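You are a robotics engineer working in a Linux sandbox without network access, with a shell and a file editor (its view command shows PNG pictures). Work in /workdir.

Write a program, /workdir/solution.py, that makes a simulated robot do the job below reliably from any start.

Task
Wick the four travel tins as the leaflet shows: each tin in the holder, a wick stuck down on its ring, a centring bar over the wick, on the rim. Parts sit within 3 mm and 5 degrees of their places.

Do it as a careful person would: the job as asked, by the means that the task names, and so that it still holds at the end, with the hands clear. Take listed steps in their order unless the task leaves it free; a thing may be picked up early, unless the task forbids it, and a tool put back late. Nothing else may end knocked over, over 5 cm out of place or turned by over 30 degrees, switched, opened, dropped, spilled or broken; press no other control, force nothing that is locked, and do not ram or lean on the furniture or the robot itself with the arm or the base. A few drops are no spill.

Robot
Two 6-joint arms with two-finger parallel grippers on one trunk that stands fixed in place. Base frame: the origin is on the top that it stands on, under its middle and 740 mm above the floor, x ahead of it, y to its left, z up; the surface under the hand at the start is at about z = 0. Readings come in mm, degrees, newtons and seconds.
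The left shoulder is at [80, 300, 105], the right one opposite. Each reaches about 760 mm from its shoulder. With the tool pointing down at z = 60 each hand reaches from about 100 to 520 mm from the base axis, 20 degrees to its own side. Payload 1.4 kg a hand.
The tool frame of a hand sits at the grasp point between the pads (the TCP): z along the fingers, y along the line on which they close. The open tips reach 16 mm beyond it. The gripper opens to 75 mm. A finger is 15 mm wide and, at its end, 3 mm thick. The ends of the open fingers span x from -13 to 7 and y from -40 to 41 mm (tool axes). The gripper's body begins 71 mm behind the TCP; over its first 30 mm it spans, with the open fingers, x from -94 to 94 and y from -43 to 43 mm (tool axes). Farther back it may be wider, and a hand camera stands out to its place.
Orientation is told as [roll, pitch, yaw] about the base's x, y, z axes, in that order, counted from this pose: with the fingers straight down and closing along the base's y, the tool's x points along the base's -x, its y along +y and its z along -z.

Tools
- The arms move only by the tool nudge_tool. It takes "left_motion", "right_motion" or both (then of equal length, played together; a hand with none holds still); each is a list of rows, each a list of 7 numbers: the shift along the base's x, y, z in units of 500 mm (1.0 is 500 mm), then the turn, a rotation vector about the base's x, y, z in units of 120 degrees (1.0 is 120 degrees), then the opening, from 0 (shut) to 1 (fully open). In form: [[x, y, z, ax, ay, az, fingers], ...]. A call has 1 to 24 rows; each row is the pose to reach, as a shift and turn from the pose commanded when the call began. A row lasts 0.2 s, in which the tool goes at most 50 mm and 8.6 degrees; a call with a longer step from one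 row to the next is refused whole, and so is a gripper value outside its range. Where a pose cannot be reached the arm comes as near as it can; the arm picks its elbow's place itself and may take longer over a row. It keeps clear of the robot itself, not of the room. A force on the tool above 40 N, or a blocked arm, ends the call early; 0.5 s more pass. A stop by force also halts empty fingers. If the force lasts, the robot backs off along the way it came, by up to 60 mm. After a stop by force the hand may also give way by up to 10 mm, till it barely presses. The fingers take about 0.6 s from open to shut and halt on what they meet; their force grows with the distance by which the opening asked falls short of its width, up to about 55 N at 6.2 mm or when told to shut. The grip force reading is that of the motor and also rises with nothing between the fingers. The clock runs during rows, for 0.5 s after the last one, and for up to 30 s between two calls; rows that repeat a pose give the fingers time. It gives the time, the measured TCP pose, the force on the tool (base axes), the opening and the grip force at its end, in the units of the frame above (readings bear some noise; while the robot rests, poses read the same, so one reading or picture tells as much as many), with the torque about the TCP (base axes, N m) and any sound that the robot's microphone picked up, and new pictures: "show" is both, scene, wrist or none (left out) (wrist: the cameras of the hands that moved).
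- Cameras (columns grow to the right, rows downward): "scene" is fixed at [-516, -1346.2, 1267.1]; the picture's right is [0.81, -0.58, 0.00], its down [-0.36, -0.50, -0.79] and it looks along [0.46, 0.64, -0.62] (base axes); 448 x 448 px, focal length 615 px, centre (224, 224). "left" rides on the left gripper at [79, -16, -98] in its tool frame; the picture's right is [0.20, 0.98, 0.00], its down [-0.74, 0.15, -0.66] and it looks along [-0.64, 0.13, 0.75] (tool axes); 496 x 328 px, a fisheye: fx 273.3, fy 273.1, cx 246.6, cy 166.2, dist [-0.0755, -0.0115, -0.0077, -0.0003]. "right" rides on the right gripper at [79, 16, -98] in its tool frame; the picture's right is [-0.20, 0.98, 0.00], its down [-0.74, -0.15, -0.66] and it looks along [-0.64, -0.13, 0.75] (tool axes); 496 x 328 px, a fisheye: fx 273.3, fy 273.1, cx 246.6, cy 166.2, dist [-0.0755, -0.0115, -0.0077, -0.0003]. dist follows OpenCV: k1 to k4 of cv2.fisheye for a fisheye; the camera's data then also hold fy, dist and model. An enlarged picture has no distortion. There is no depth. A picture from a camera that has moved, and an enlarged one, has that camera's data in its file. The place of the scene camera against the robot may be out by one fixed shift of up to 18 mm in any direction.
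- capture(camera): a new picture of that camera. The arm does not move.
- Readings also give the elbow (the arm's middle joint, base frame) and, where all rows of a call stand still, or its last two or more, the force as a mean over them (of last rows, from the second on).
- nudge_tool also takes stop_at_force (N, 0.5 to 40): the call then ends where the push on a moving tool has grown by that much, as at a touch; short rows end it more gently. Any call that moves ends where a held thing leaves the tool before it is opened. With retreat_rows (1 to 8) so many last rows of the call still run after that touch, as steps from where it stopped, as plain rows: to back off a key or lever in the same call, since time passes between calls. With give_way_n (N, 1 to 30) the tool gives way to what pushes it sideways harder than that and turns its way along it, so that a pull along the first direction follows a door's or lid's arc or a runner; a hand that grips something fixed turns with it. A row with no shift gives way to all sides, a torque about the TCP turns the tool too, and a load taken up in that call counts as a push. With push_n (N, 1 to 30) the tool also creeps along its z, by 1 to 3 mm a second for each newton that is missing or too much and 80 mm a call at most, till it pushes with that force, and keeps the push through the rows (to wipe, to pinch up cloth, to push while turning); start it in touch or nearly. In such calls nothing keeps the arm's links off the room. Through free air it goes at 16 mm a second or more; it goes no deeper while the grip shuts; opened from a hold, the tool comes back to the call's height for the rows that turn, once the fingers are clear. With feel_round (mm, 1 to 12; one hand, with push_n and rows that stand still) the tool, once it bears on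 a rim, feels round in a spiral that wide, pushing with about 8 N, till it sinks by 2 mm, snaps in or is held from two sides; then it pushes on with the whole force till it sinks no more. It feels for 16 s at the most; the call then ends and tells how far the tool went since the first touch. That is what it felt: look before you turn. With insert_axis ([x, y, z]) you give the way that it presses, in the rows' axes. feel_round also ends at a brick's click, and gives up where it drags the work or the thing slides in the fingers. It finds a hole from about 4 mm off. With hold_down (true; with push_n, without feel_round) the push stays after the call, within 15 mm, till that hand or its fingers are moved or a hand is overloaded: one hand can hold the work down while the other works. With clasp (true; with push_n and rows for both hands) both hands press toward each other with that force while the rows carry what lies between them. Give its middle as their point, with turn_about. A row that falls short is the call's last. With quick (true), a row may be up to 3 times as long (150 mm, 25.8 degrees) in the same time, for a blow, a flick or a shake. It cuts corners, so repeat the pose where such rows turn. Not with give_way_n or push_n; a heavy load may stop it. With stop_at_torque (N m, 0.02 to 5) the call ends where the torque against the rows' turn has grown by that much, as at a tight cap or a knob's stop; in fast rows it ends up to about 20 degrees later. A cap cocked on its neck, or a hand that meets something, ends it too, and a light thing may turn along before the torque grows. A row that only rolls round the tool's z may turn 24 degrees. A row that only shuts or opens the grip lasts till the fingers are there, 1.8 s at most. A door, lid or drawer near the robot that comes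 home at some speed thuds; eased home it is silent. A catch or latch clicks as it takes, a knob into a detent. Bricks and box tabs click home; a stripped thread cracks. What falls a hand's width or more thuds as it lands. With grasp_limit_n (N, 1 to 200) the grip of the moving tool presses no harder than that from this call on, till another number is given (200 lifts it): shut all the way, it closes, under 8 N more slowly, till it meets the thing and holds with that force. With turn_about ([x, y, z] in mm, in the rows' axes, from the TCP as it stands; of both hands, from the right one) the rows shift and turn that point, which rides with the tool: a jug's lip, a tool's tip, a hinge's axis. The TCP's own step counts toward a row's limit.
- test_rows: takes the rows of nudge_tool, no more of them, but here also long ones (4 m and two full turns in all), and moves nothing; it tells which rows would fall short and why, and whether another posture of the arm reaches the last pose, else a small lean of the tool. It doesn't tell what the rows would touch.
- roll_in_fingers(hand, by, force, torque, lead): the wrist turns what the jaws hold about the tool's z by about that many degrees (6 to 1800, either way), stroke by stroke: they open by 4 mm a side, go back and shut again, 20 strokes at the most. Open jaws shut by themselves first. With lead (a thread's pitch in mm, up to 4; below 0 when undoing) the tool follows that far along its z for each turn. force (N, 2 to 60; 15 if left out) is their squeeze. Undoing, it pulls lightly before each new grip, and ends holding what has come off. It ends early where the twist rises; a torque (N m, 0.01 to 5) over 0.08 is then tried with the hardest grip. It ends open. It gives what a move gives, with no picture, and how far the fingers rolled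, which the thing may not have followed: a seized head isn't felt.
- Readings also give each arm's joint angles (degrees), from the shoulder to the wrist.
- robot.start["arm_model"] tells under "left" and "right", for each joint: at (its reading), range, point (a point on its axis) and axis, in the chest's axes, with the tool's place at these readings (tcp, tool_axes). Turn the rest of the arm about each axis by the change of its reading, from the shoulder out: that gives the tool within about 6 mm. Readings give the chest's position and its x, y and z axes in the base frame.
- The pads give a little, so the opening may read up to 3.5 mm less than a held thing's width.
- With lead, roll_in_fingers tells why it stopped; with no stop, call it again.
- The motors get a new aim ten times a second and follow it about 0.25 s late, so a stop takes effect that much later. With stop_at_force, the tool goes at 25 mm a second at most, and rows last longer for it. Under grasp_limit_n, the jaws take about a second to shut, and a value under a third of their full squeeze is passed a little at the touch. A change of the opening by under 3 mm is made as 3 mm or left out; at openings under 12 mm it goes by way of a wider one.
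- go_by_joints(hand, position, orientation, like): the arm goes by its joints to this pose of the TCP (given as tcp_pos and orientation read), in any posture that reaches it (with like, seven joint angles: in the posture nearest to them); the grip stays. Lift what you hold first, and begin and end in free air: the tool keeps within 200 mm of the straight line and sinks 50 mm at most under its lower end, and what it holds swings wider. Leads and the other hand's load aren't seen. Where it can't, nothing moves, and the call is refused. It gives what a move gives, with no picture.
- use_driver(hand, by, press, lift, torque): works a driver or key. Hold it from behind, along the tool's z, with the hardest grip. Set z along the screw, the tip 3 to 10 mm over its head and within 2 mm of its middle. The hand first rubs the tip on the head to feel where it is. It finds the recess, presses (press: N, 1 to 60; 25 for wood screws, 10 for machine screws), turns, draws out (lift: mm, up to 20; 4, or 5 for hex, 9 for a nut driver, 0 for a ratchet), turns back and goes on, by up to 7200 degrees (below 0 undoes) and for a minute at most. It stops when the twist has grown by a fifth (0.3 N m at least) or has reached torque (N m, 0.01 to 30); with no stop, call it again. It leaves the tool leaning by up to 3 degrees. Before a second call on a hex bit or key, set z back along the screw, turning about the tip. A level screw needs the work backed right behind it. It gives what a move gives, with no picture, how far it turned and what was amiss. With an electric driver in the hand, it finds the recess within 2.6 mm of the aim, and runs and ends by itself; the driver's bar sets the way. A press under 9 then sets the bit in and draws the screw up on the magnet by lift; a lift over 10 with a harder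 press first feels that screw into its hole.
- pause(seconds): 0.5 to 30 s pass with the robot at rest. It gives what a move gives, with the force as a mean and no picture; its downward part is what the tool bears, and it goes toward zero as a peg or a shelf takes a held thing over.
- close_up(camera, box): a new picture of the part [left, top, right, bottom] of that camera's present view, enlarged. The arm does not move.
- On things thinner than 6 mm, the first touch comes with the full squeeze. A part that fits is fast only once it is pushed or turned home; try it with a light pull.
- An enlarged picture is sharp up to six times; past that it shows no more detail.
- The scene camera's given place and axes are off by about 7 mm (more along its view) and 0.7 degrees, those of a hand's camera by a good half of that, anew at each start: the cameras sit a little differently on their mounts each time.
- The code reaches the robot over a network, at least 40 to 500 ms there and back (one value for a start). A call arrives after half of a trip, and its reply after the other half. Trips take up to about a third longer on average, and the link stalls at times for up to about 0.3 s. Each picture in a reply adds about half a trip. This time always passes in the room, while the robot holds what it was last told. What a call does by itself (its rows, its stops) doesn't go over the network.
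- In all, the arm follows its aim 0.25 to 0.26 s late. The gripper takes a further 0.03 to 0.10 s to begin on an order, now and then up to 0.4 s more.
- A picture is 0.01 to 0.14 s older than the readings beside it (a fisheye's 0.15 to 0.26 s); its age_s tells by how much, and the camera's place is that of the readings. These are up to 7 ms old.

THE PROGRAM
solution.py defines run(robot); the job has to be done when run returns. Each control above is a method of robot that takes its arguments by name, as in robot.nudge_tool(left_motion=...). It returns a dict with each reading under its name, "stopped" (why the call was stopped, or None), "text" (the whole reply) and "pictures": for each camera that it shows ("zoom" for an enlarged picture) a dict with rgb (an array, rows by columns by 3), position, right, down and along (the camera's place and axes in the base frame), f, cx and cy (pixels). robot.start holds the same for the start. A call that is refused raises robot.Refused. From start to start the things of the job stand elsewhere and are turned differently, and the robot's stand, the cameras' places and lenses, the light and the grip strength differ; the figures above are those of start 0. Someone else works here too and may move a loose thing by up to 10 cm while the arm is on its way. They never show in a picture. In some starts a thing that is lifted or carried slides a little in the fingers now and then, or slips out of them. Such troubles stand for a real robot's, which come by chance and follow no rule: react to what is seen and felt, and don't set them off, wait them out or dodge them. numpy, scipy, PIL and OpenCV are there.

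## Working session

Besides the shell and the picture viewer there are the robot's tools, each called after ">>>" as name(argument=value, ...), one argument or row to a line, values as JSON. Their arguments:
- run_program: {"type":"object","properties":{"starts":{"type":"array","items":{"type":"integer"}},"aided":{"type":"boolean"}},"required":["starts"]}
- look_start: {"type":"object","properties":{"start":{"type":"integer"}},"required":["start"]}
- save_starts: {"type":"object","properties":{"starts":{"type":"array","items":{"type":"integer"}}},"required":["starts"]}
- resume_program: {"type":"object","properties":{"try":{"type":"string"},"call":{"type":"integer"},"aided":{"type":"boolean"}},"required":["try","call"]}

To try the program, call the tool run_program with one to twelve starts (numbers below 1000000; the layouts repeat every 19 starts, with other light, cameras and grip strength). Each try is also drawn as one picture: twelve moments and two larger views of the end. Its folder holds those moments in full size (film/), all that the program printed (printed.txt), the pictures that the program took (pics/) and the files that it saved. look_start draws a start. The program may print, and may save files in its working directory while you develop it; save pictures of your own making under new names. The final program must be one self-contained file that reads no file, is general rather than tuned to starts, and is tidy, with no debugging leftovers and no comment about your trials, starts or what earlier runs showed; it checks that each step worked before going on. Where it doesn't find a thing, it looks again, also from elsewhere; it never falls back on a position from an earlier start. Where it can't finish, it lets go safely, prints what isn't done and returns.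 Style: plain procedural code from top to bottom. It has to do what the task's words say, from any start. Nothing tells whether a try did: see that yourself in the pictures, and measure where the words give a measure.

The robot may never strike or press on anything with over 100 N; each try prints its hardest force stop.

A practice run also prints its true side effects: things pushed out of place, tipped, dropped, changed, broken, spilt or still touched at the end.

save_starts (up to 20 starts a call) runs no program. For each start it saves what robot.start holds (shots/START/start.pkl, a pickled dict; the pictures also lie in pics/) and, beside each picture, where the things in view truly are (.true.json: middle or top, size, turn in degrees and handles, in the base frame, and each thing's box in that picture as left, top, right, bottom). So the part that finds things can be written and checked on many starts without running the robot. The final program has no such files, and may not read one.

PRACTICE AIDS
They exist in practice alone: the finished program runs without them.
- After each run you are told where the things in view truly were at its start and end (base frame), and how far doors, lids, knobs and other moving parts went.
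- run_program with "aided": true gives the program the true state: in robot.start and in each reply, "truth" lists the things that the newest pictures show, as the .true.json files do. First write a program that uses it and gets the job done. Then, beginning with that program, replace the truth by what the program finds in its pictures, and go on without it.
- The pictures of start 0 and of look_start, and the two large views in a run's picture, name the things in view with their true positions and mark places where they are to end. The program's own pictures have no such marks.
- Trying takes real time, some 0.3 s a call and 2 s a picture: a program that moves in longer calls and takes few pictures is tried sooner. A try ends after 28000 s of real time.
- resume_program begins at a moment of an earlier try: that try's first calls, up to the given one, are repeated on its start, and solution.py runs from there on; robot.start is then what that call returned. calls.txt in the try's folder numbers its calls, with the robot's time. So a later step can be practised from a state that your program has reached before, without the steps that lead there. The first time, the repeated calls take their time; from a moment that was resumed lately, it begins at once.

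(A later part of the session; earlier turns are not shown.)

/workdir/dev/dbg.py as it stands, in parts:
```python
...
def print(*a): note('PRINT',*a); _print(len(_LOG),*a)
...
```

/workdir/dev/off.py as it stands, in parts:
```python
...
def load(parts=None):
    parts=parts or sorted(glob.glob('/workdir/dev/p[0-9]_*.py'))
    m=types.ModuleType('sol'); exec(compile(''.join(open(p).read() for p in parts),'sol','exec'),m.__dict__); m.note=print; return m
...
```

```bash
cd /workdir/dev; export OMP_NUM_THREADS=1 OPENBLAS_NUM_THREADS=1; cat cyc.py; cat var8.py; python3 - <<'E'
import json,glob
for d in sorted(glob.glob('../runs/051_*')):
    try: T=json.load(open(d+'/trials.json'))
    except Exception as e: print(d,e); continue
    print(d)
    for t in T:
        ok = None if t.get('t1') is None else abs(t['t1'][1]-t['t1'][0])<2
        print('  ',t['v'],t['index'],t['hand'],t['tilt'],'loosened',t.get('loosened'),'stuck',t.get('stuck'),'OK' if ok else 'xx', t.get('t0'), t.get('t1'), 'offs',t.get('offs'),'true',t.get('true'))
E
```

```text
# dev only: press / tip test / put back, many times
import json as _json
_rng=np.random.default_rng(); VAR={}; last={}; lastv={}; _TRIALS=[]
def tip_test(index):
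    th=in_pocket(index); pose=shifted(seat('tin',index),[0,0,8]); plans=[]
    for hand in HANDS:
        c=grip_costs(hand,'tin',pose,others(index=index),60)+np.square((TILTS-5)/5)
        plans+=[(c[t,k],hand,TURNS[t],TILTS[k]) for t in (0,12) for k in range(len(TILTS))]
    _,hand,turned,tilt=min(plans); tool=grip_pose('tin',pose,turned,tilt)
    park(HANDS[hand=='left']); set_fingers(hand,75); travel(hand,shifted(tool,[0,0,85]))
    sight_holder(look(hand)); settle(hand,shifted(tool,[0,0,40]),1); move(hand,tool,15); settle(hand,tool,0.8)
    tin=th['tin']; tin['pose']=seat('tin',index); ARMS[hand]['opening']=0; play(hand,[read_pose(hand)]*2,grasp_limit_n=20)
    tin['grip']=inverse(true_pose(hand))@tin['pose']; ARMS[hand]['held']=tin; tin['pocket']=None
    WORLD['things']=[t for t in WORLD['things'] if t['pocket']!=index]
    move(hand,shifted(true_pose(hand),[0,0,20]),5); move(hand,shifted(true_pose(hand),[0,0,130]),20); back=read_angles(hand)
    def truth():
        T=call('capture',camera=hand)['truth']; p=tin['pose'][:3,3]
        near=[[t for t in T if n in t['name'] and np.linalg.norm(np.array(t['centre'])-p)<75] for n in ('travel tin','tabbed','centring')]
        return [v[0]['tilt'] if v else None for v in near]
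    a=posture(hand,about_base(hand,270,-40,230,0,0))[0][0]; a[5]=0; a[3]-=tilt; swing(hand,a); res=[]
    C=np.array([[*a[:3],x,y,z] for x in range(-84,85,3) for y in range(10,171,4) for z in (-90,0,90)]); P=true_poses(hand,C,ARMS[hand]['errors'])@tin['grip']
    b=C[(abs(P[:,2,2]-np.cos(np.radians(62)))*3+abs(P[:,2,1])*5+abs(C-a).sum(1)/1000).argmin()]
    b0=C[(abs(P[:,2,2]-np.cos(np.radians(28)))*6+abs(P[:,2,1])*5+abs(C-a).sum(1)/1000+abs(C-(a+b)/2).sum(1)/500).argmin()]
    t0=truth(); swing(hand,b0); t1=truth(); swing(hand,a); swing(hand,back)
    place=seat('tin',index); move(hand,shifted(place,[0,0,52])@inverse(tin['grip'])); 
    globals()['measure_held']=lambda *a: None
    try: put_in(hand,aim(hand,place,index,52),index)
    except Setback as s: note('TRIAL put',str(s)); tin['pocket']=index
    globals()['measure_held']=_measure_held
    WORLD['things']+=[th['wick'],th['bar']]; th['bar']['pose']=seat('bar',index); inspect(hand,th['bar'],index)
    return t0,t1
_measure_held=measure_held
def cycle():
    keep=[in_pocket(i) for i in range(4)]
    for k in range(NTRIALS):
        index=k%4; th=keep[index]
        if len(th)<3: continue
        for i in range(4):
            for t in keep[i].values(): t['pocket']=i
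        WORLD['things']=[t for e in keep for t in e.values()]
        try:
            VAR.clear(); VAR.update(choose(k)); n0=len(_LOG)
            if VAR['v']!='ctl':
                for h in HANDS: ARMS[h]['tried']['wick']=ARMS[h]['tried']['wick'][-1:]; ARMS[h]['tried']['tin']=[]
                w=th['wick']; w['pose']=seat('wick',index); hand,_,turned,tilt,place,_=plan_mending(w); tool=grip_pose('wick',place,turned,tilt)
                approach(hand,28,tool); pts=apply(seat('tin',index),cylinder(32,0,60))
                for back in (30,0):
                    tin=measure_tin(look_closer(hand,pts),index,[])
                    if tin is not None: place=shifted(tin,[0,0,TIN_FLOOR])
                    tool=grip_pose('wick',place,turned,tilt); settle(hand,backed_off(tool,back),1)
                    if back: move(hand,tool)
                VAR['side']=side=round(_rng.uniform(-4,4),1)
                settle(hand,tool@frame([0,side,0]),0.7); set_fingers(hand,0,grasp_limit_n=30)
                VAR['loosened']=bool(_rng.random()<0.75)
                if VAR['loosened']: move(hand,shifted(true_pose(hand),[0,0,5]))
                set_fingers(hand,24); move(hand,backed_off(true_pose(hand)))
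                w.update(pose=place,mendings=0,stuck=False,off=0,astray=False); th['bar']['astray']=False; n0=len(_LOG); VAR['hand']=hand; VAR['tilt']=int(tilt)
                while needs_mending(w):
                    w['mendings']+=1; press_home(hand,w,turned,tilt,index)
                VAR['m']=w['mendings']; VAR['stuck']=bool(w['stuck'])
            n1=len(_LOG); offs=[round(float(t['off']),2) for t in th.values()]
            TT=_LOG[-1][2]['truth']; VAR['true']=[min(([round(t['centre'][0]-pocket(index)[0]),round(t['centre'][1]-pocket(index)[1]),round(wrap(t['yaw'],180))] for t in TT if n in t['name']),key=lambda q:np.hypot(*q[:2]),default=None) for n in ('travel tin','tabbed','centring')]; t0,t1=tip_test(index); lastv[index]=VAR['v']; last[index]=None in t1[:2] or abs(t1[0]-t1[1])<3
            _TRIALS.append(dict(VAR,k=k,index=index,n0=n0,n1=n1,t0=t0,t1=t1,offs=offs)); note('TRIAL',str(_TRIALS[-1]))
            _json.dump(_TRIALS,open('trials.json','w'),default=float); th['bar']['pocket']=index
            if th['bar']['off']>2.5: transfer(*plan_mending(th['bar']))
        except Exception as s:
            note('TRIAL FAIL',repr(s)); globals()['measure_held']=_measure_held
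            try: free_hands()
            except Setback: pass
    _json.dump(_TRIALS,open('trials.json','w'),default=float)
_next_mending=next_mending
def next_mending(things): return _next_mending(t for t in things if not bar_over(t['kind'],t['pose']))
def report(): cycle(); withdraw()
NTRIALS=20
def choose(k): return dict(v='AB'[_rng.integers(2)])
_stick_down=stick_down
def stick_down(hand):
    if VAR.get('v')!='B': return _stick_down(hand)
    ARMS[hand].update(held=None,opening=24/75)
    play(hand,[shifted(read_pose(hand),[0,0,-d]) for d in (1,2,3,4,5,6,7,7,7,7,7,7,7,7)],shut_rows=10)
    move(hand,backed_off(true_pose(hand))); return True
../runs/051_start160
   A 0 right 11 loosened True stuck True OK [1, 1, 1] [29, 29, 29] offs [0.33, 0.35, 0.3] true [[10, 4, 7], [10, 5, 26], [9, 4, 0]]
   B 1 right 11 loosened False stuck True OK [0, 0, 0] [28, 28, 28] offs [0.24, 0.38, 0.38] true [[7, 5, -31], [6, 4, 45], [6, 6, 0]]
   A 2 right 11 loosened True stuck True OK [1, 1, 1] [28, 28, 28] offs [0.42, 0.45, 0.27] true [[3, 6, 15], [4, 6, -44], [3, 5, 0]]
   B 3 right 11 loosened False stuck True OK [0, 0, 0] [29, 29, 29] offs [0.32, 0.36, 0.26] true [[1, 5, 58], [1, 6, 71], [1, 5, 0]]
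   B 0 right 11 loosened True stuck True OK [0, 0, 0] [29, 29, 29] offs [0.13, 0.78, 0.5] true [[10, 5, 8], [11, 6, 28], [10, 6, 1]]
   A 1 right 11 loosened True stuck True OK [0, 0, 0] [29, 29, 29] offs [0.17, 0.59, 0.37] true [[7, 4, -32], [6, 3, 49], [6, 5, -1]]
   B 2 right 11 loosened False stuck True OK [0, 0, 0] [29, 29, 29] offs [0.54, 0.45, 0.34] true [[3, 4, 14], [3, 5, -44], [2, 5, -1]]
   B 3 right 11 loosened False stuck True OK [1, 1, 1] [28, 28, 28] offs [0.25, 0.33, 0.51] true [[1, 5, 57], [2, 5, 71], [1, 5, -1]]
   B 0 right 11 loosened True stuck True OK [0, 0, 0] [29, 29, 29] offs [0.3, 0.18, 0.62] true [[11, 5, 9], [10, 7, 32], [9, 6, 2]]
   B 1 right 11 loosened False stuck True xx [0, 0, 0] [29, 34, 29] offs [0.52, 0.78, 0.42] true [[8, 5, -33], [7, 4, 48], [7, 5, -2]]
   A 2 right 11 loosened True stuck True OK [1, 1, 1] [29, 29, 29] offs [0.44, 0.4, 0.4] true [[3, 5, 14], [3, 5, -43], [2, 5, -1]]
   A 3 right 11 loosened True stuck True OK [0, 0, 0] [28, 28, 28] offs [0.36, 0.48, 0.6] true [[1, 5, 58], [3, 6, 71], [2, 6, -1]]
   B 0 right 11 loosened True stuck True OK [0, 0, 0] [29, 29, 29] offs [0.3, 0.72, 0.72] true [[10, 4, 9], [9, 5, 34], [8, 5, 1]]
   A 1 right 11 loosened True stuck True OK [1, 1, 1] [29, 29, 29] offs [0.21, 0.38, 0.41] true [[7, 4, -33], [8, 4, 50], [7, 5, -2]]
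   A 2 right 11 loosened True stuck True OK [1, 1, 1] [29, 29, 29] offs [0.18, 0.3, 0.34] true [[4, 5, 14], [4, 5, -42], [5, 6, -1]]
   B 3 right 11 loosened True stuck True OK [1, 1, 1] [28, 28, 28] offs [0.49, 0.5, 0.45] true [[-1, 5, 57], [-2, 6, 70], [-2, 6, -2]]
   A 0 right 11 loosened True stuck True OK [0, 0, 0] [29, 29, 29] offs [0.13, 0.34, 0.67] true [[10, 5, 10], [10, 6, 34], [9, 5, 2]]
   B 1 right 11 loosened True stuck True OK [0, 0, 0] [29, 29, 29] offs [0.31, 0.48, 0.88] true [[8, 5, -34], [8, 4, 49], [9, 5, -4]]
   A 2 right 11 loosened False stuck True OK [0, 0, 0] [29, 29, 29] offs [0.24, 0.16, 0.25] true [[4, 5, 14], [4, 5, -42], [3, 5, -1]]
   B 3 right 11 loosened True stuck True OK [1, 1, 1] [29, 29, 29] offs [0.13, 0.25, 0.48] true [[1, 5, 57], [1, 6, 70], [0, 6, -2]]
../runs/051_start163
   B 0 right 11 loosened True stuck True OK [0, 0, 0] [26, 26, 26] offs [0.19, 0.63, 0.4] true [[10, -5, -53], [8, -6, 34], [8, -6, -1]]
   A 1 right 11 loosened False stuck True OK [1, 1, 1] [26, 26, 26] offs [0.25, 0.33, 0.29] true [[12, -4, -2], [14, -4, 40], [13, -5, 0]]
   A 2 right 11 loosened True stuck True OK [0, 0, 0] [26, 26, 26] offs [0.52, 0.19, 0.3] true [[18, -5, 8], [18, -4, 64], [17, -4, 0]]
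   A 3 right 11 loosened True stuck True OK [1, 0, 1] [26, 26, 26] offs [0.19, 0.34, 0.31] true [[20, -4, -17], [20, -4, 82], [19, -4, 0]]
   A 0 right 11 loosened True stuck True OK [0, 0, 0] [26, 26, 26] offs [0.31, 0.3, 0.52] true [[11, -5, -53], [10, -5, 34], [10, -5, -3]]
   A 1 right 11 loosened True stuck True OK [0, 0, 0] [27, 27, 27] offs [0.09, 0.58, 0.55] true [[13, -5, 0], [15, -5, 42], [15, -5, 2]]
   A 2 right 11 loosened True stuck True OK [1, 1, 1] [27, 27, 27] offs [0.26, 0.26, 0.37] true [[16, -5, 7], [16, -4, 63], [15, -4, 1]]
   A 3 right 11 loosened True stuck True OK [0, 0, 0] [26, 27, 26] offs [0.27, 0.15, 0.29] true [[21, -5, -17], [21, -5, 78], [21, -6, 0]]
   B 0 right 11 loosened True stuck True OK [0, 0, 0] [26, 27, 26] offs [0.38, 0.32, 0.92] true [[11, -5, -54], [11, -5, 34], [11, -6, -4]]
   A 1 right 11 loosened True stuck True OK [0, 0, 0] [27, 27, 27] offs [0.15, 0.34, 0.61] true [[13, -4, 0], [13, -4, 45], [12, -4, 3]]
   A 2 right 11 loosened True stuck True OK [0, 0, 0] [27, 27, 27] offs [0.24, 0.23, 0.64] true [[17, -5, 9], [17, -4, 66], [16, -3, 4]]
   B 3 right 11 loosened True stuck True OK [1, 0, 1] [26, 26, 26] offs [0.23, 0.22, 0.62] true [[21, -5, -14], [22, -5, 81], [21, -5, 4]]
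   A 0 right 11 loosened True stuck True OK [1, 1, 1] [27, 27, 27] offs [0.41, 0.32, 1.0] true [[11, -5, -55], [11, -5, 33], [11, -5, -4]]
   B 1 right 11 loosened True stuck True OK [1, 1, 1] [27, 27, 27] offs [0.11, 0.24, 0.5] true [[14, -6, 0], [15, -5, 45], [14, -6, 3]]
   B 2 right 11 loosened True stuck True OK [1, 1, 1] [27, 27, 27] offs [0.21, 0.4, 0.8] true [[17, -5, 10], [16, -4, 68], [15, -4, 5]]
   B 3 left 17 loosened True stuck True xx [1, 1, 1] [26, 32, 26] offs [0.11, 0.28, 1.54] true [[21, -5, -11], [21, -6, 83], [20, -7, 7]]
   B 0 right 11 loosened True stuck True OK [1, 1, 1] [26, 27, 27] offs [0.41, 0.3, 0.59] true [[10, -5, -55], [9, -5, 33], [10, -5, -2]]
   B 1 right 11 loosened True stuck True OK [0, 0, 0] [26, 26, 26] offs [0.14, 0.63, 0.68] true [[14, -4, 1], [12, -5, 46], [12, -5, 4]]
   A 2 right 11 loosened True stuck True OK [1, 1, 1] [27, 27, 27] offs [0.1, 0.27, 0.92] true [[17, -5, 11], [17, -4, 68], [18, -4, 5]]
   A 3 right 11 loosened True stuck True OK [1, 0, 1] [26, 26, 26] offs [0.31, 0.49, 1.26] true [[20, -5, -12], [18, -5, 80], [17, -6, 7]]
../runs/051_start164
   A 0 right 11 loosened True stuck True OK [0, 0, 0] [26, 26, 26] offs [0.45, 0.33, 0.23] true [[20, -5, -84], [19, -5, 79], [19, -5, 0]]
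   A 1 right 11 loosened True stuck True OK [0, 0, 0] [26, 27, 26] offs [0.07, 0.23, 0.29] true [[21, -5, 67], [21, -5, 49], [20, -5, 0]]
   A 2 right 11 loosened True stuck True OK [1, 1, 1] [26, 26, 26] offs [0.39, 0.27, 0.26] true [[21, -4, -12], [20, -4, -25], [21, -5, 0]]
   B 3 right 11 loosened True stuck True OK [1, 1, 1] [26, 26, 26] offs [0.28, 0.2, 0.41] true [[20, -5, -75], [20, -5, 75], [19, -4, 0]]
   B 0 right 11 loosened True stuck True OK [0, 0, 0] [26, 27, 26] offs [0.23, 0.51, 0.14] true [[20, -6, -84], [19, -6, 79], [19, -5, 0]]
   A 1 right 11 loosened True stuck True OK [0, 0, 0] [27, 27, 27] offs [0.38, 0.54, 0.46] true [[21, -6, 68], [23, -5, 51], [22, -5, 2]]
   A 2 right 11 loosened True stuck True OK [1, 1, 1] [27, 27, 27] offs [0.45, 0.32, 0.27] true [[21, -5, -12], [21, -4, -24], [21, -4, 1]]
   A 3 right 11 loosened True stuck True OK [2, 2, 2] [25, 25, 25] offs [0.17, 0.29, 0.63] true [[20, -5, -75], [21, -5, 75], [20, -6, -3]]
   B 0 right 11 loosened True stuck True OK [0, 0, 0] [26, 27, 26] offs [0.34, 0.34, 0.12] true [[21, -5, -84], [20, -5, 79], [20, -5, 0]]
   A 1 right 11 loosened True stuck True OK [0, 0, 0] [27, 27, 27] offs [0.43, 0.52, 0.55] true [[21, -6, 68], [23, -5, 51], [22, -6, 3]]
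   B 2 right 11 loosened True stuck True OK [1, 1, 1] [27, 27, 27] offs [0.26, 0.32, 0.53] true [[21, -5, -11], [20, -4, -23], [20, -4, 2]]
   B 3 right 11 loosened True stuck True OK [1, 1, 1] [26, 26, 26] offs [0.44, 0.36, 0.36] true [[21, -5, -77], [22, -5, 73], [22, -5, 0]]
   B 0 right 11 loosened False stuck True OK [0, 0, 0] [27, 27, 27] offs [0.32, 0.39, 0.55] true [[20, -4, -84], [20, -5, 80], [19, -4, 0]]
   A 1 right 11 loosened True stuck True OK [1, 1, 1] [27, 27, 27] offs [0.35, 0.28, 0.68] true [[20, -4, 68], [20, -3, 52], [19, -3, 3]]
   B 2 right 11 loosened True stuck True OK [1, 1, 1] [27, 27, 27] offs [0.55, 0.32, 0.35] true [[21, -5, -11], [21, -3, -23], [21, -4, 2]]
   B 3 right 11 loosened True stuck True OK [2, 2, 2] [26, 26, 26] offs [0.25, 0.35, 0.37] true [[19, -5, -76], [19, -4, 74], [18, -5, 1]]
   A 0 right 11 loosened True stuck True OK [0, 0, 0] [27, 27, 27] offs [0.31, 0.53, 0.17] true [[20, -5, -84], [19, -6, 80], [18, -6, 0]]
   B 1 right 11 loosened False stuck True OK [0, 0, 0] [26, 27, 26] offs [0.19, 0.32, 0.81] true [[21, -5, 68], [20, -5, 54], [20, -4, 4]]
   A 2 right 11 loosened True stuck True OK [0, 0, 0] [27, 27, 27] offs [0.35, 0.21, 0.53] true [[21, -5, -11], [21, -3, -22], [19, -3, 3]]
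   A 3 right 11 loosened True stuck True OK [1, 1, 1] [26, 27, 26] offs [0.23, 0.38, 0.53] true [[19, -5, -78], [19, -5, 71], [18, -4, -1]]
../runs/051_start167
   A 0 right 11 loosened True stuck True OK [0, 0, 0] [28, 28, 28] offs [0.22, 0.28, 0.6] true [[10, 0, -63], [9, -1, 18], [8, -1, 1]]
   A 1 right 11 loosened True stuck True OK [0, 0, 0] [28, 28, 28] offs [0.11, 0.4, 0.3] true [[10, 0, -20], [11, -1, 44], [11, -1, 1]]
   B 2 right 11 loosened True stuck True OK [1, 1, 1] [28, 28, 28] offs [0.24, 0.49, 0.49] true [[10, 0, 10], [11, -1, 56], [11, -1, 0]]
   B 3 left 11 loosened False stuck True OK [1, 1, 1] [28, 28, 28] offs [0.34, 0.3, 0.43] true [[11, -1, 64], [10, -2, 71], [9, -1, -1]]
   B 0 right 11 loosened True stuck True OK [1, 1, 1] [28, 28, 28] offs [0.08, 0.43, 0.55] true [[10, 0, -63], [9, 0, 20], [8, 0, 2]]
   B 1 right 11 loosened False stuck True OK [0, 0, 0] [28, 28, 28] offs [0.12, 0.4, 0.53] true [[11, 0, -18], [9, 0, 48], [10, 0, 3]]
   B 2 right 11 loosened True stuck True OK [1, 1, 1] [28, 28, 28] offs [0.3, 0.5, 0.65] true [[9, 0, 12], [10, -1, 59], [10, -2, 4]]
   B 3 right 11 loosened True stuck True OK [0, 0, 0] [28, 28, 28] offs [0.41, 0.42, 0.54] true [[10, 0, 64], [10, -1, 71], [9, -1, -1]]
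   B 0 right 11 loosened False stuck True OK [1, 1, 1] [27, 27, 27] offs [0.3, 0.35, 0.32] true [[11, 0, -63], [11, 1, 20], [11, 1, 1]]
   A 1 right 11 loosened True stuck True OK [0, 0, 0] [28, 28, 28] offs [0.21, 0.33, 0.47] true [[10, 1, -18], [10, -1, 47], [11, 0, 3]]
   A 2 right 11 loosened True stuck True OK [1, 1, 1] [28, 28, 28] offs [0.11, 0.38, 0.74] true [[11, 0, 12], [12, 0, 63], [12, -1, 4]]
   A 3 right 11 loosened False stuck True xx [1, 1, 1] [28, 33, 28] offs [0.39, 0.57, 0.55] true [[11, -1, 64], [10, -2, 71], [9, -2, -1]]
   B 0 right 11 loosened False stuck True OK [0, 0, 0] [28, 28, 28] offs [0.33, 0.2, 0.31] true [[11, 0, -62], [10, 0, 21], [11, 1, 1]]
   A 1 right 11 loosened False stuck True OK [1, 1, 1] [27, 27, 27] offs [0.26, 0.33, 0.32] true [[11, 0, -18], [11, 1, 47], [11, 0, 2]]
   A 2 right 11 loosened True stuck True OK [0, 0, 0] [28, 28, 28] offs [0.39, 0.45, 0.99] true [[9, 0, 13], [9, 2, 64], [9, 1, 5]]
   B 3 right 11 loosened True stuck True OK [1, 1, 1] [28, 28, 28] offs [0.26, 0.31, 0.54] true [[10, 0, 63], [10, 1, 71], [9, 1, -2]]
   B 2 right 11 loosened True stuck True OK [1, 1, 1] [28, 28, 28] offs [0.1, 0.47, 0.79] true [[10, 0, 11], [10, 1, 63], [10, 1, 4]]
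   A 3 right 11 loosened True stuck True OK [0, 1, 0] [28, 28, 28] offs [0.28, 0.33, 0.59] true [[10, 1, 63], [10, 2, 73], [9, 2, -2]]
../runs/051_start171
   A 0 right 11 loosened True stuck True OK [0, 0, 0] [28, 28, 28] offs [0.14, 0.37, 0.55] true [[15, -5, -11], [15, -5, 30], [15, -6, 0]]
   A 1 right 11 loosened True stuck True OK [0, 0, 0] [28, 28, 28] offs [0.16, 0.3, 0.32] true [[16, -5, 87], [16, -5, 49], [16, -5, 2]]
   A 2 right 11 loosened False stuck True OK [0, 0, 0] [27, 27, 27] offs [0.26, 0.19, 0.28] true [[15, -5, 6], [15, -4, 64], [14, -4, 1]]
   A 3 right 11 loosened False stuck True OK [1, 1, 1] [27, 27, 27] offs [0.26, 0.47, 0.26] true [[15, -4, 73], [16, -4, -43], [15, -5, 0]]
   A 0 right 11 loosened True stuck True OK [1, 1, 1] [27, 28, 27] offs [0.19, 0.33, 0.38] true [[15, -5, -11], [15, -5, 33], [14, -5, -2]]
   A 1 right 11 loosened True stuck True OK [0, 0, 0] [27, 27, 27] offs [0.14, 0.27, 0.27] true [[15, -6, 86], [17, -6, 49], [16, -6, 2]]
   A 2 right 11 loosened True stuck True OK [0, 0, 0] [27, 28, 27] offs [0.23, 0.35, 0.51] true [[15, -5, 7], [14, -4, 65], [13, -4, 3]]
   A 3 right 11 loosened True stuck True OK [1, 1, 1] [26, 26, 26] offs [0.39, 0.25, 0.42] true [[16, -5, 74], [15, -5, -41], [14, -5, 1]]
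   B 0 right 11 loosened True stuck True OK [0, 0, 0] [27, 27, 27] offs [0.14, 0.2, 0.52] true [[16, -5, -11], [16, -4, 34], [15, -5, -2]]
   B 1 right 11 loosened True stuck True OK [0, 0, 0] [28, 28, 28] offs [0.4, 0.53, 0.52] true [[15, -5, 83], [15, -4, 50], [14, -5, -2]]
   B 2 right 11 loosened True stuck True OK [1, 1, 1] [28, 28, 28] offs [0.41, 0.22, 1.22] true [[16, -5, 11], [15, -5, 69], [16, -4, 6]]
   B 3 right 11 loosened False stuck True OK [1, 1, 1] [27, 27, 27] offs [0.39, 0.24, 0.62] true [[16, -5, 75], [16, -5, -39], [16, -5, 3]]
   B 0 right 11 loosened True stuck True OK [1, 1, 1] [28, 28, 28] offs [0.22, 0.23, 0.53] true [[15, -5, -10], [16, -5, 33], [15, -5, -1]]
   B 1 right 11 loosened True stuck True OK [2, 2, 2] [26, 26, 26] offs [0.17, 0.22, 0.74] true [[16, -5, 81], [16, -5, 48], [16, -5, -3]]
   B 2 right 11 loosened False stuck True OK [1, 1, 1] [28, 28, 28] offs [0.3, 0.32, 1.69] true [[16, -5, 13], [15, -5, 71], [16, -5, 9]]
   B 3 right 11 loosened True stuck True OK [0, 0, 0] [27, 27, 27] offs [0.21, 0.26, 0.86] true [[16, -5, 76], [15, -5, -38], [16, -5, 5]]
   B 0 right 11 loosened True stuck True OK [1, 1, 1] [28, 28, 28] offs [0.16, 0.39, 0.53] true [[15, -5, -11], [16, -5, 34], [15, -6, -1]]
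   B 1 right 11 loosened True stuck True OK [0, 0, 0] [28, 28, 28] offs [0.18, 0.63, 0.83] true [[15, -6, 81], [14, -5, 50], [14, -5, -4]]
   A 2 right 11 loosened True stuck True OK [0, 0, 0] [28, 28, 28] offs [0.14, 0.39, 1.68] true [[16, -5, 12], [16, -5, 71], [16, -6, 9]]
   B 3 right 11 loosened True stuck True OK [1, 1, 1] [28, 28, 28] offs [0.35, 0.2, 1.02] true [[16, -5, 76], [15, -5, -37], [14, -5, 5]]
../runs/051_start173
   B 0 right 11 loosened True stuck True OK [1, 1, 1] [27, 27, 27] offs [0.27, 0.48, 0.39] true [[6, 5, 71], [6, 5, -86], [6, 5, 0]]
   B 1 right 11 loosened True stuck True xx [0, 0, 0] [28, 33, 28] offs [0.28, 0.44, 0.36] true [[6, 5, -59], [5, 5, 47], [5, 5, 1]]
   A 2 right 11 loosened False stuck True OK [1, 1, 1] [28, 28, 28] offs [0.16, 0.29, 0.35] true [[6, 5, 36], [5, 6, 65], [6, 6, -1]]
   A 3 left 11 loosened True stuck True OK [1, 1, 1] [27, 27, 27] offs [0.22, 0.17, 0.57] true [[5, 5, 26], [4, 5, 75], [3, 5, -1]]
   A 0 right 11 loosened False stuck True OK [0, 0, 0] [28, 28, 28] offs [0.59, 0.39, 0.4] true [[6, 6, 71], [5, 5, -87], [5, 5, 0]]
   A 1 right 11 loosened True stuck True OK [0, 0, 0] [28, 28, 28] offs [0.31, 0.27, 0.33] true [[6, 5, -59], [6, 5, 51], [6, 5, 0]]
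   B 2 right 11 loosened True stuck True xx [1, 1, 1] [28, 33, 28] offs [0.1, 0.21, 0.43] true [[4, 5, 36], [4, 5, 61], [3, 6, 0]]
   B 3 right 11 loosened True stuck True OK [1, 1, 1] [28, 28, 28] offs [0.24, 0.25, 0.34] true [[6, 5, 25], [5, 5, 71], [5, 6, -1]]
   B 0 right 11 loosened True stuck True OK [1, 1, 1] [28, 28, 28] offs [0.49, 0.55, 0.37] true [[6, 5, 71], [6, 4, -88], [5, 4, 0]]
   B 1 right 11 loosened False stuck True OK [1, 1, 1] [28, 28, 28] offs [0.39, 0.28, 0.35] true [[4, 5, -59], [3, 6, 51], [4, 5, 2]]
   A 2 right 11 loosened True stuck True xx [0, 0, 0] [28, 37, 28] offs [0.23, 0.67, 0.43] true [[6, 5, 35], [8, 5, 57], [7, 5, 0]]
   A 3 right 11 loosened True stuck True OK [1, 1, 1] [27, 27, 27] offs [0.25, 0.29, 0.33] true [[6, 5, 26], [6, 5, 71], [5, 5, -1]]
   A 0 right 11 loosened False stuck True xx [0, 0, 0] [28, 34, 28] offs [0.23, 0.41, 0.52] true [[5, 4, 70], [5, 4, -90], [4, 4, -2]]
   A 1 right 11 loosened True stuck True OK [0, 0, 0] [28, 28, 28] offs [0.59, 0.39, 0.35] true [[6, 5, -59], [7, 5, 51], [6, 5, 2]]
   A 2 right 11 loosened True stuck True OK [1, 1, 1] [28, 28, 28] offs [0.25, 0.5, 0.67] true [[6, 5, 35], [6, 4, 63], [7, 4, 0]]
   A 3 right 11 loosened True stuck True xx [1, 1, 1] [27, 32, 27] offs [0.44, 0.23, 0.33] true [[5, 4, 26], [4, 4, 71], [3, 5, -1]]
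   B 0 right 11 loosened True stuck True OK [1, 1, 1] [28, 28, 28] offs [0.53, 0.28, 0.54] true [[5, 6, 70], [5, 5, 86], [5, 5, -2]]
   B 1 right 11 loosened True stuck True OK [1, 1, 1] [28, 28, 28] offs [0.28, 0.63, 0.51] true [[5, 5, -58], [7, 6, 54], [6, 5, 3]]
   B 2 right 11 loosened False stuck True OK [1, 1, 1] [28, 28, 28] offs [0.29, 0.51, 0.5] true [[4, 5, 34], [4, 7, 56], [3, 7, -1]]
   B 3 right 11 loosened True stuck True OK [1, 1, 1] [28, 28, 28] offs [0.23, 0.4, 0.37] true [[5, 5, 26], [5, 4, 69], [4, 5, -1]]
../runs/051_start177
   A 0 right 11 loosened True stuck True xx [0, 0, 0] [27, 33, 27] offs [0.15, 0.23, 0.31] true [[11, 5, 45], [11, 5, 37], [9, 4, 0]]
   B 1 right 11 loosened False stuck True OK [1, 1, 1] [27, 27, 27] offs [0.21, 0.24, 0.29] true [[8, 5, 39], [7, 5, 50], [8, 6, 0]]
   A 2 right 11 loosened True stuck True OK [0, 0, 0] [27, 27, 27] offs [0.26, 0.75, 0.49] true [[4, 5, 16], [6, 6, 55], [5, 5, 0]]
   B 3 right 11 loosened True stuck True OK [1, 1, 1] [28, 28, 28] offs [0.27, 0.48, 0.54] true [[1, 5, -57], [0, 5, 71], [0, 4, -3]]
   A 0 right 11 loosened False stuck True OK [0, 0, 0] [28, 28, 28] offs [0.21, 0.35, 0.39] true [[10, 5, 44], [9, 5, 34], [9, 4, -1]]
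   A 2 right 11 loosened False stuck True OK [0, 0, 0] [28, 28, 28] offs [0.28, 0.25, 1.27] true [[3, 5, 12], [3, 5, 52], [2, 6, -6]]
   A 0 right 11 loosened True stuck True xx [0, 0, 0] [27, 32, 27] offs [0.32, 0.32, 0.34] true [[10, 5, 44], [9, 6, 34], [9, 5, -2]]
   A 1 right 11 loosened False stuck True OK [0, 0, 0] [28, 28, 28] offs [0.21, 0.3, 7.51] true [[7, 5, 30], [5, 4, 44], [6, 6, -38]]
   B 2 right 11 loosened False stuck True OK [1, 1, 1] [28, 28, 28] offs [0.23, 0.39, 1.49] true [[2, 5, 10], [3, 4, 52], [2, 5, -7]]
   B 1 right 11 loosened True stuck True OK [1, 1, 1] [28, 28, 28] offs [0.29, 0.27, 0.28] true [[6, 5, 28], [6, 6, 47], [5, 6, -1]]
   B 1 right 11 loosened True stuck True OK [1, 1, 1] [28, 28, 28] offs [0.27, 0.49, 1.24] true [[7, 5, 32], [7, 5, 51], [6, 5, 6]]
../runs/051_start180
   A 0 right 11 loosened True stuck True xx [1, 1, 1] [27, 33, 27] offs [0.11, 0.33, 0.48] true [[6, 5, -7], [6, 5, 81], [6, 4, 1]]
   A 1 right 11 loosened True stuck True OK [0, 1, 0] [27, 27, 27] offs [0.15, 0.22, 0.42] true [[6, 5, 42], [5, 5, 54], [5, 6, -2]]
   B 2 right 11 loosened False stuck True OK [1, 1, 1] [28, 28, 28] offs [0.57, 0.31, 0.25] true [[5, 5, 2], [6, 5, 73], [5, 4, 0]]
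   A 0 right 11 loosened True stuck True xx [0, 0, 0] [27, 34, 27] offs [0.13, 0.24, 0.5] true [[5, 5, -8], [6, 4, 81], [5, 5, 0]]
   A 1 right 11 loosened False stuck True xx [2, 2, 2] [26, 31, 26] offs [0.23, 0.34, 0.63] true [[5, 5, 41], [5, 5, 53], [6, 4, -3]]
   A 2 right 11 loosened True stuck True OK [1, 1, 1] [27, 27, 27] offs [0.12, 0.31, 0.24] true [[5, 5, 3], [4, 5, 72], [4, 5, 0]]
   A 0 right 11 loosened False stuck True OK [0, 0, 0] [27, 27, 27] offs [0.1, 0.32, 0.32] true [[5, 4, -8], [6, 5, 84], [4, 5, 0]]
   A 1 right 11 loosened False stuck True OK [0, 0, 0] [28, 28, 28] offs [0.38, 0.22, 2.54] true [[5, 6, 35], [6, 7, 49], [5, 6, -12]]
   B 2 right 11 loosened True stuck True OK [1, 1, 1] [27, 27, 27] offs [0.15, 0.18, 0.26] true [[6, 5, 3], [5, 5, 71], [6, 5, 0]]
   A 0 right 11 loosened True stuck True OK [0, 0, 0] [28, 28, 28] offs [0.18, 0.73, 0.8] true [[6, 5, -8], [8, 5, 85], [8, 5, -2]]
   A 1 right 11 loosened True stuck True OK [0, 0, 0] [28, 28, 28] offs [0.09, 0.52, 2.38] true [[6, 5, 35], [5, 6, 49], [5, 6, -11]]
   B 2 right 11 loosened True stuck True OK [0, 0, 0] [27, 27, 27] offs [0.27, 0.28, 0.24] true [[6, 5, 5], [6, 6, 72], [5, 5, 1]]
   B 2 right 11 loosened True stuck True OK [0, 0, 0] [27, 27, 27] offs [0.31, 0.46, 0.61] true [[5, 5, 5], [6, 6, 71], [6, 6, 1]]
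```

```bash
cd /workdir/dev; grep -h -c "" ../runs/051_*/notes.txt; grep "TRIAL FAIL\|SHIFT" ../runs/051_*/notes.txt | cut -c1-200; grep "" ../runs/051_*/printed.txt | cut -c1-200 | head -60; export OMP_NUM_THREADS=1 OPENBLAS_NUM_THREADS=1; python3 an4.py 051 | tail -40
```

```text
1205
1073
1155
1082
1259
1150
1056
930
../runs/051_start160/notes.txt:465 v126 t639 SHIFT
../runs/051_start160/notes.txt:536 v146 t723 SHIFT
../runs/051_start160/notes.txt:739 v204 t967 SHIFT
../runs/051_start160/notes.txt:752 v208 t981 SHIFT
../runs/051_start160/notes.txt:823 v228 t1065 SHIFT
../runs/051_start160/notes.txt:959 v264 t1228 SHIFT
../runs/051_start160/notes.txt:973 v268 t1242 SHIFT
../runs/051_start160/notes.txt:1046 v288 t1325 SHIFT
../runs/051_start160/notes.txt:1279 v352 t1597 SHIFT
../runs/051_start160/notes.txt:1381 v384 t1710 SHIFT
../runs/051_start160/notes.txt:1577 v436 t1941 SHIFT
../runs/051_start160/notes.txt:1591 v440 t1955 SHIFT
../runs/051_start160/notes.txt:1619 v450 t1983 SHIFT
../runs/051_start160/notes.txt:1750 v486 t2136 SHIFT
../runs/051_start163/notes.txt:387 v101 t627 SHIFT
../runs/051_start163/notes.txt:401 v105 t645 SHIFT
../runs/051_start163/notes.txt:673 v179 t1051 SHIFT
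../runs/051_start163/notes.txt:686 v183 t1068 SHIFT
../runs/051_start163/notes.txt:885 v235 t1365 SHIFT
../runs/051_start163/notes.txt:1278 v335 t1951 SHIFT
../runs/051_start163/notes.txt:1355 v355 t2064 SHIFT
../runs/051_start163/notes.txt:1433 v375 t2180 SHIFT
../runs/051_start163/notes.txt:1447 v379 t2198 SHIFT
../runs/051_start164/notes.txt:530 v143 t674 SHIFT
../runs/051_start164/notes.txt:605 v163 t756 SHIFT
../runs/051_start164/notes.txt:740 v199 t907 SHIFT
../runs/051_start164/notes.txt:839 v231 t1014 SHIFT
../runs/051_start164/notes.txt:1120 v303 t1325 SHIFT
../runs/051_start164/notes.txt:1217 v335 t1433 SHIFT
../runs/051_start164/notes.txt:1350 v371 t1578 SHIFT
../runs/051_start164/notes.txt:1604 v439 t1861 SHIFT
../runs/051_start164/notes.txt:1617 v443 t1874 SHIFT
../runs/051_start164/notes.txt:1686 v463 t1949 SHIFT
../runs/051_start164/notes.txt:1762 v483 t2032 SHIFT
../runs/051_start167/notes.txt:444 v117 t643 SHIFT
../runs/051_start167/notes.txt:650 v169 t909 SHIFT
../runs/051_start167/notes.txt:665 v173 t926 SHIFT
../runs/051_start167/notes.txt:752 v193 t1037 SHIFT
../runs/051_start167/notes.txt:829 v213 t1132 SHIFT
../runs/051_start167/notes.txt:1090 v281 t1468 SHIFT
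../runs/051_start167/notes.txt:1168 v301 t1566 SHIFT
../runs/051_start167/notes.txt:1323 v343 t1763 SHIFT
../runs/051_start167/notes.txt:1397 v363 t1856 SHIFT
../runs/051_start167/notes.txt:1544 v401 t2041 SHIFT
../runs/051_start167/notes.txt:1625 v420 t2141 TRIAL FAIL Setback('a wick and its bar are not seen in their place')
../runs/051_start167/notes.txt:1641 v423 t2162 TRIAL FAIL Setback('a wick and its bar are not seen in their place')
../runs/051_start171/notes.txt:502 v127 t659 SHIFT
../runs/051_start171/notes.txt:575 v147 t745 SHIFT
../runs/051_start171/notes.txt:711 v183 t908 SHIFT
../runs/051_start171/notes.txt:725 v187 t922 SHIFT
../runs/051_start171/notes.txt:814 v213 t1023 SHIFT
../runs/051_start171/notes.txt:888 v233 t1110 SHIFT
../runs/051_start171/notes.txt:963 v253 t1198 SHIFT
../runs/051_start171/notes.txt:977 v257 t1211 SHIFT
../runs/051_start171/notes.txt:1056 v277 t1304 SHIFT
../runs/051_start171/notes.txt:1134 v297 t1393 SHIFT
../runs/051_start171/notes.txt:1149 v301 t1408 SHIFT
../runs/051_start171/notes.txt:1175 v311 t1436 SHIFT
../runs/051_start171/notes.txt:1246 v331 t1521 SHIFT
../runs/051_start171/notes.txt:1319 v351 t1607 SHIFT
../runs/051_start171/notes.txt:1395 v371 t1696 SHIFT
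../runs/051_start171/notes.txt:1409 v375 t1710 SHIFT
../runs/051_start171/notes.txt:1734 v465 t2096 SHIFT
../runs/051_start171/notes.txt:1820 v491 t2195 SHIFT
../runs/051_start171/notes.txt:1892 v511 t2280 SHIFT
../runs/051_start173/notes.txt:443 v120 t540 SHIFT
../runs/051_start173/notes.txt:515 v140 t619 SHIFT
../runs/051_start173/notes.txt:589 v160 t704 SHIFT
../runs/051_start173/notes.txt:729 v196 t863 SHIFT
../runs/051_start173/notes.txt:802 v216 t943 SHIFT
../runs/051_start173/notes.txt:888 v242 t1037 SHIFT
../runs/051_start173/notes.txt:1033 v284 t1196 SHIFT
../runs/051_start173/notes.txt:1186 v326 t1363 SHIFT
../runs/051_start173/notes.txt:1591 v432 t1810 SHIFT
../runs/051_start173/notes.txt:1666 v452 t1888 SHIFT
../runs/051_start173/notes.txt:1692 v462 t1914 SHIFT
../runs/051_start177/notes.txt:401 v108 t591 SHIFT
../runs/051_start177/notes.txt:537 v144 t774 SHIFT
../runs/051_start177/notes.txt:629 v170 t899 SHIFT
../runs/051_start177/notes.txt:709 v190 t1005 SHIFT
../runs/051_start177/notes.txt:723 v194 t1022 SHIFT
../runs/051_start177/notes.txt:813 v220 t1140 SHIFT
../runs/051_start177/notes.txt:840 v230 t1174 SHIFT
../runs/051_start177/notes.txt:881 v239 t1234 TRIAL FAIL Setback('the tin slipped out of the fingers')
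../runs/051_start177/notes.txt:901 v243 t1260 SHIFT
../runs/051_start177/notes.txt:983 v263 t1367 SHIFT
../runs/051_start177/notes.txt:1014 v272 t1412 TRIAL FAIL Setback('the tin slipped out of the fingers')
../runs/051_start177/notes.txt:1036 v276 t1441 SHIFT
../runs/051_start177/notes.txt:1115 v296 t1542 SHIFT
../runs/051_start177/notes.txt:1209 v320 t1668 SHIFT
../runs/051_start177/notes.txt:1283 v340 t1767 SHIFT
../runs/051_start177/notes.txt:1322 v349 t1824 TRIAL FAIL Setback('the tin slipped out of the fingers')
../runs/051_start177/notes.txt:1366 v358 t1887 TRIAL FAIL Setback('the tin slipped out of the fingers')
../runs/051_start177/notes.txt:1388 v362 t1915 SHIFT
../runs/051_start177/notes.txt:1487 v387 t2052 TRIAL FAIL Setback('the tin slipped out of the fingers')
../runs/051_start177/notes.txt:1507 v390 t2078 TRIAL FAIL Setback('a wick and its bar are not seen in their place')
../runs/051_start177/notes.txt:1522 v393 t2098 TRIAL FAIL Setback('a wick and its bar are not seen in their place')
../runs/051_start177/notes.txt:1599 v412 t2200 TRIAL FAIL Setback('a wick and its bar are not seen in their place')
../runs/051_start177/notes.txt:1615 v415 t2218 TRIAL FAIL Setback('a wick and its bar are not seen in their place')
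../runs/051_start180/notes.txt:582 v176 t1092 SHIFT
../runs/051_start180/notes.txt:845 v244 t1480 SHIFT
../runs/051_start180/notes.txt:983 v280 t1686 SHIFT
../runs/051_start180/notes.txt:1057 v300 t1795 SHIFT
../runs/051_start180/notes.txt:1142 v320 t1916 SHIFT
../runs/051_start180/notes.txt:1370 v380 t2248 SHIFT
../runs/051_start180/notes.txt:1443 v399 t2356 TRIAL FAIL Setback('a wick and its bar are not seen in their place')
../runs/051_start180/notes.txt:1457 v402 t2375 TRIAL FAIL Setback('a wick and its bar are not seen in their place')
../runs/051_start180/notes.txt:1473 v406 t2396 SHIFT
../runs/051_start160/printed.txt:325 Trying again: the bar is not where it was.
../runs/051_start160/printed.txt:clock 2283.6 calls 1873 views 519 cpu 243
../runs/051_start163/printed.txt:clock 2684.9 calls 1769 views 466 cpu 212
../runs/051_start164/printed.txt:96 Trying again: the tin is not where it was.
../runs/051_start164/printed.txt:clock 2098.6 calls 1820 views 500 cpu 240
../runs/051_start167/printed.txt:339 Trying again: the bar is not where it was.
../runs/051_start167/printed.txt:clock 2340.9 calls 1780 views 462 cpu 236
../runs/051_start171/printed.txt:clock 2351.7 calls 1952 views 528 cpu 232
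../runs/051_start173/printed.txt:clock 2047.6 calls 1809 views 495 cpu 221
../runs/051_start177/printed.txt:clock 2226.2 calls 1617 views 416 cpu 209
../runs/051_start180/printed.txt:339 Trying again: the bar is not seen in its place.
../runs/051_start180/printed.txt:364 Trying again: the wick is not where it was.
../runs/051_start180/printed.txt:clock 2487.4 calls 1533 views 423 cpu 412
wick 678 
 mean [-0.17 -0.08  0.   -0.21  0.18 -0.35  1.  ] 
 sd [0.68 0.67 0.61 0.72 0.8  1.05 0.  ] 
 p95 [1.42 1.4  1.22 1.44 1.71 1.98 1.  ] 
 max [2.93 2.99 2.47 2.23 3.12 3.28 1.  ]
bar 889 
 mean [ 0.1  -0.13 -0.73 -0.23 -1.56 -0.34  1.  ] 
 sd [0.46 0.54 0.53 0.75 0.72 1.21 0.  ] 
 p95 [0.9  1.06 1.6  1.48 2.76 2.27 1.  ] 
 max [1.56 1.68 2.19 2.19 3.75 3.9  1.  ]
051_start160 272 [2.93 0.57 2.   1.45 1.  ] [-1.  2.]
051_start164 207 [-2.6   2.45  0.04 -0.86  1.  ] [2. 1.]
051_start163 273 [-2.45  0.78  0.71 -0.93  1.  ] [-1.  2.]
051_start160 454 [ 2.38 -0.04  1.01  1.44  1.  ] [-1.  1.]
051_start160 134 [2.29 0.22 2.29 0.22 1.  ] [-1. -1.]
051_start173 470 [-2.14  0.67 -0.46 -1.74  1.  ] [0. 2.]
051_start160 276 [2.   1.4  2.06 1.   1.  ] [-1.  2.]
051_start163 339 [-2.   -0.47 -1.15 -0.4   1.  ] [0. 1.]
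051_start173 266 [-1.86  1.5   0.99 -0.51  1.  ] [ 0. -1.]
051_start160 132 [ 1.81 -0.01  1.38 -0.54  1.  ] [-1. -1.]
051_start177 249 [ 1.8  -0.22  1.14 -1.56  1.  ] [-2.  0.]
051_start163 377 [-1.75 -0.02 -0.06  1.06  1.  ] [-3. -2.]
```

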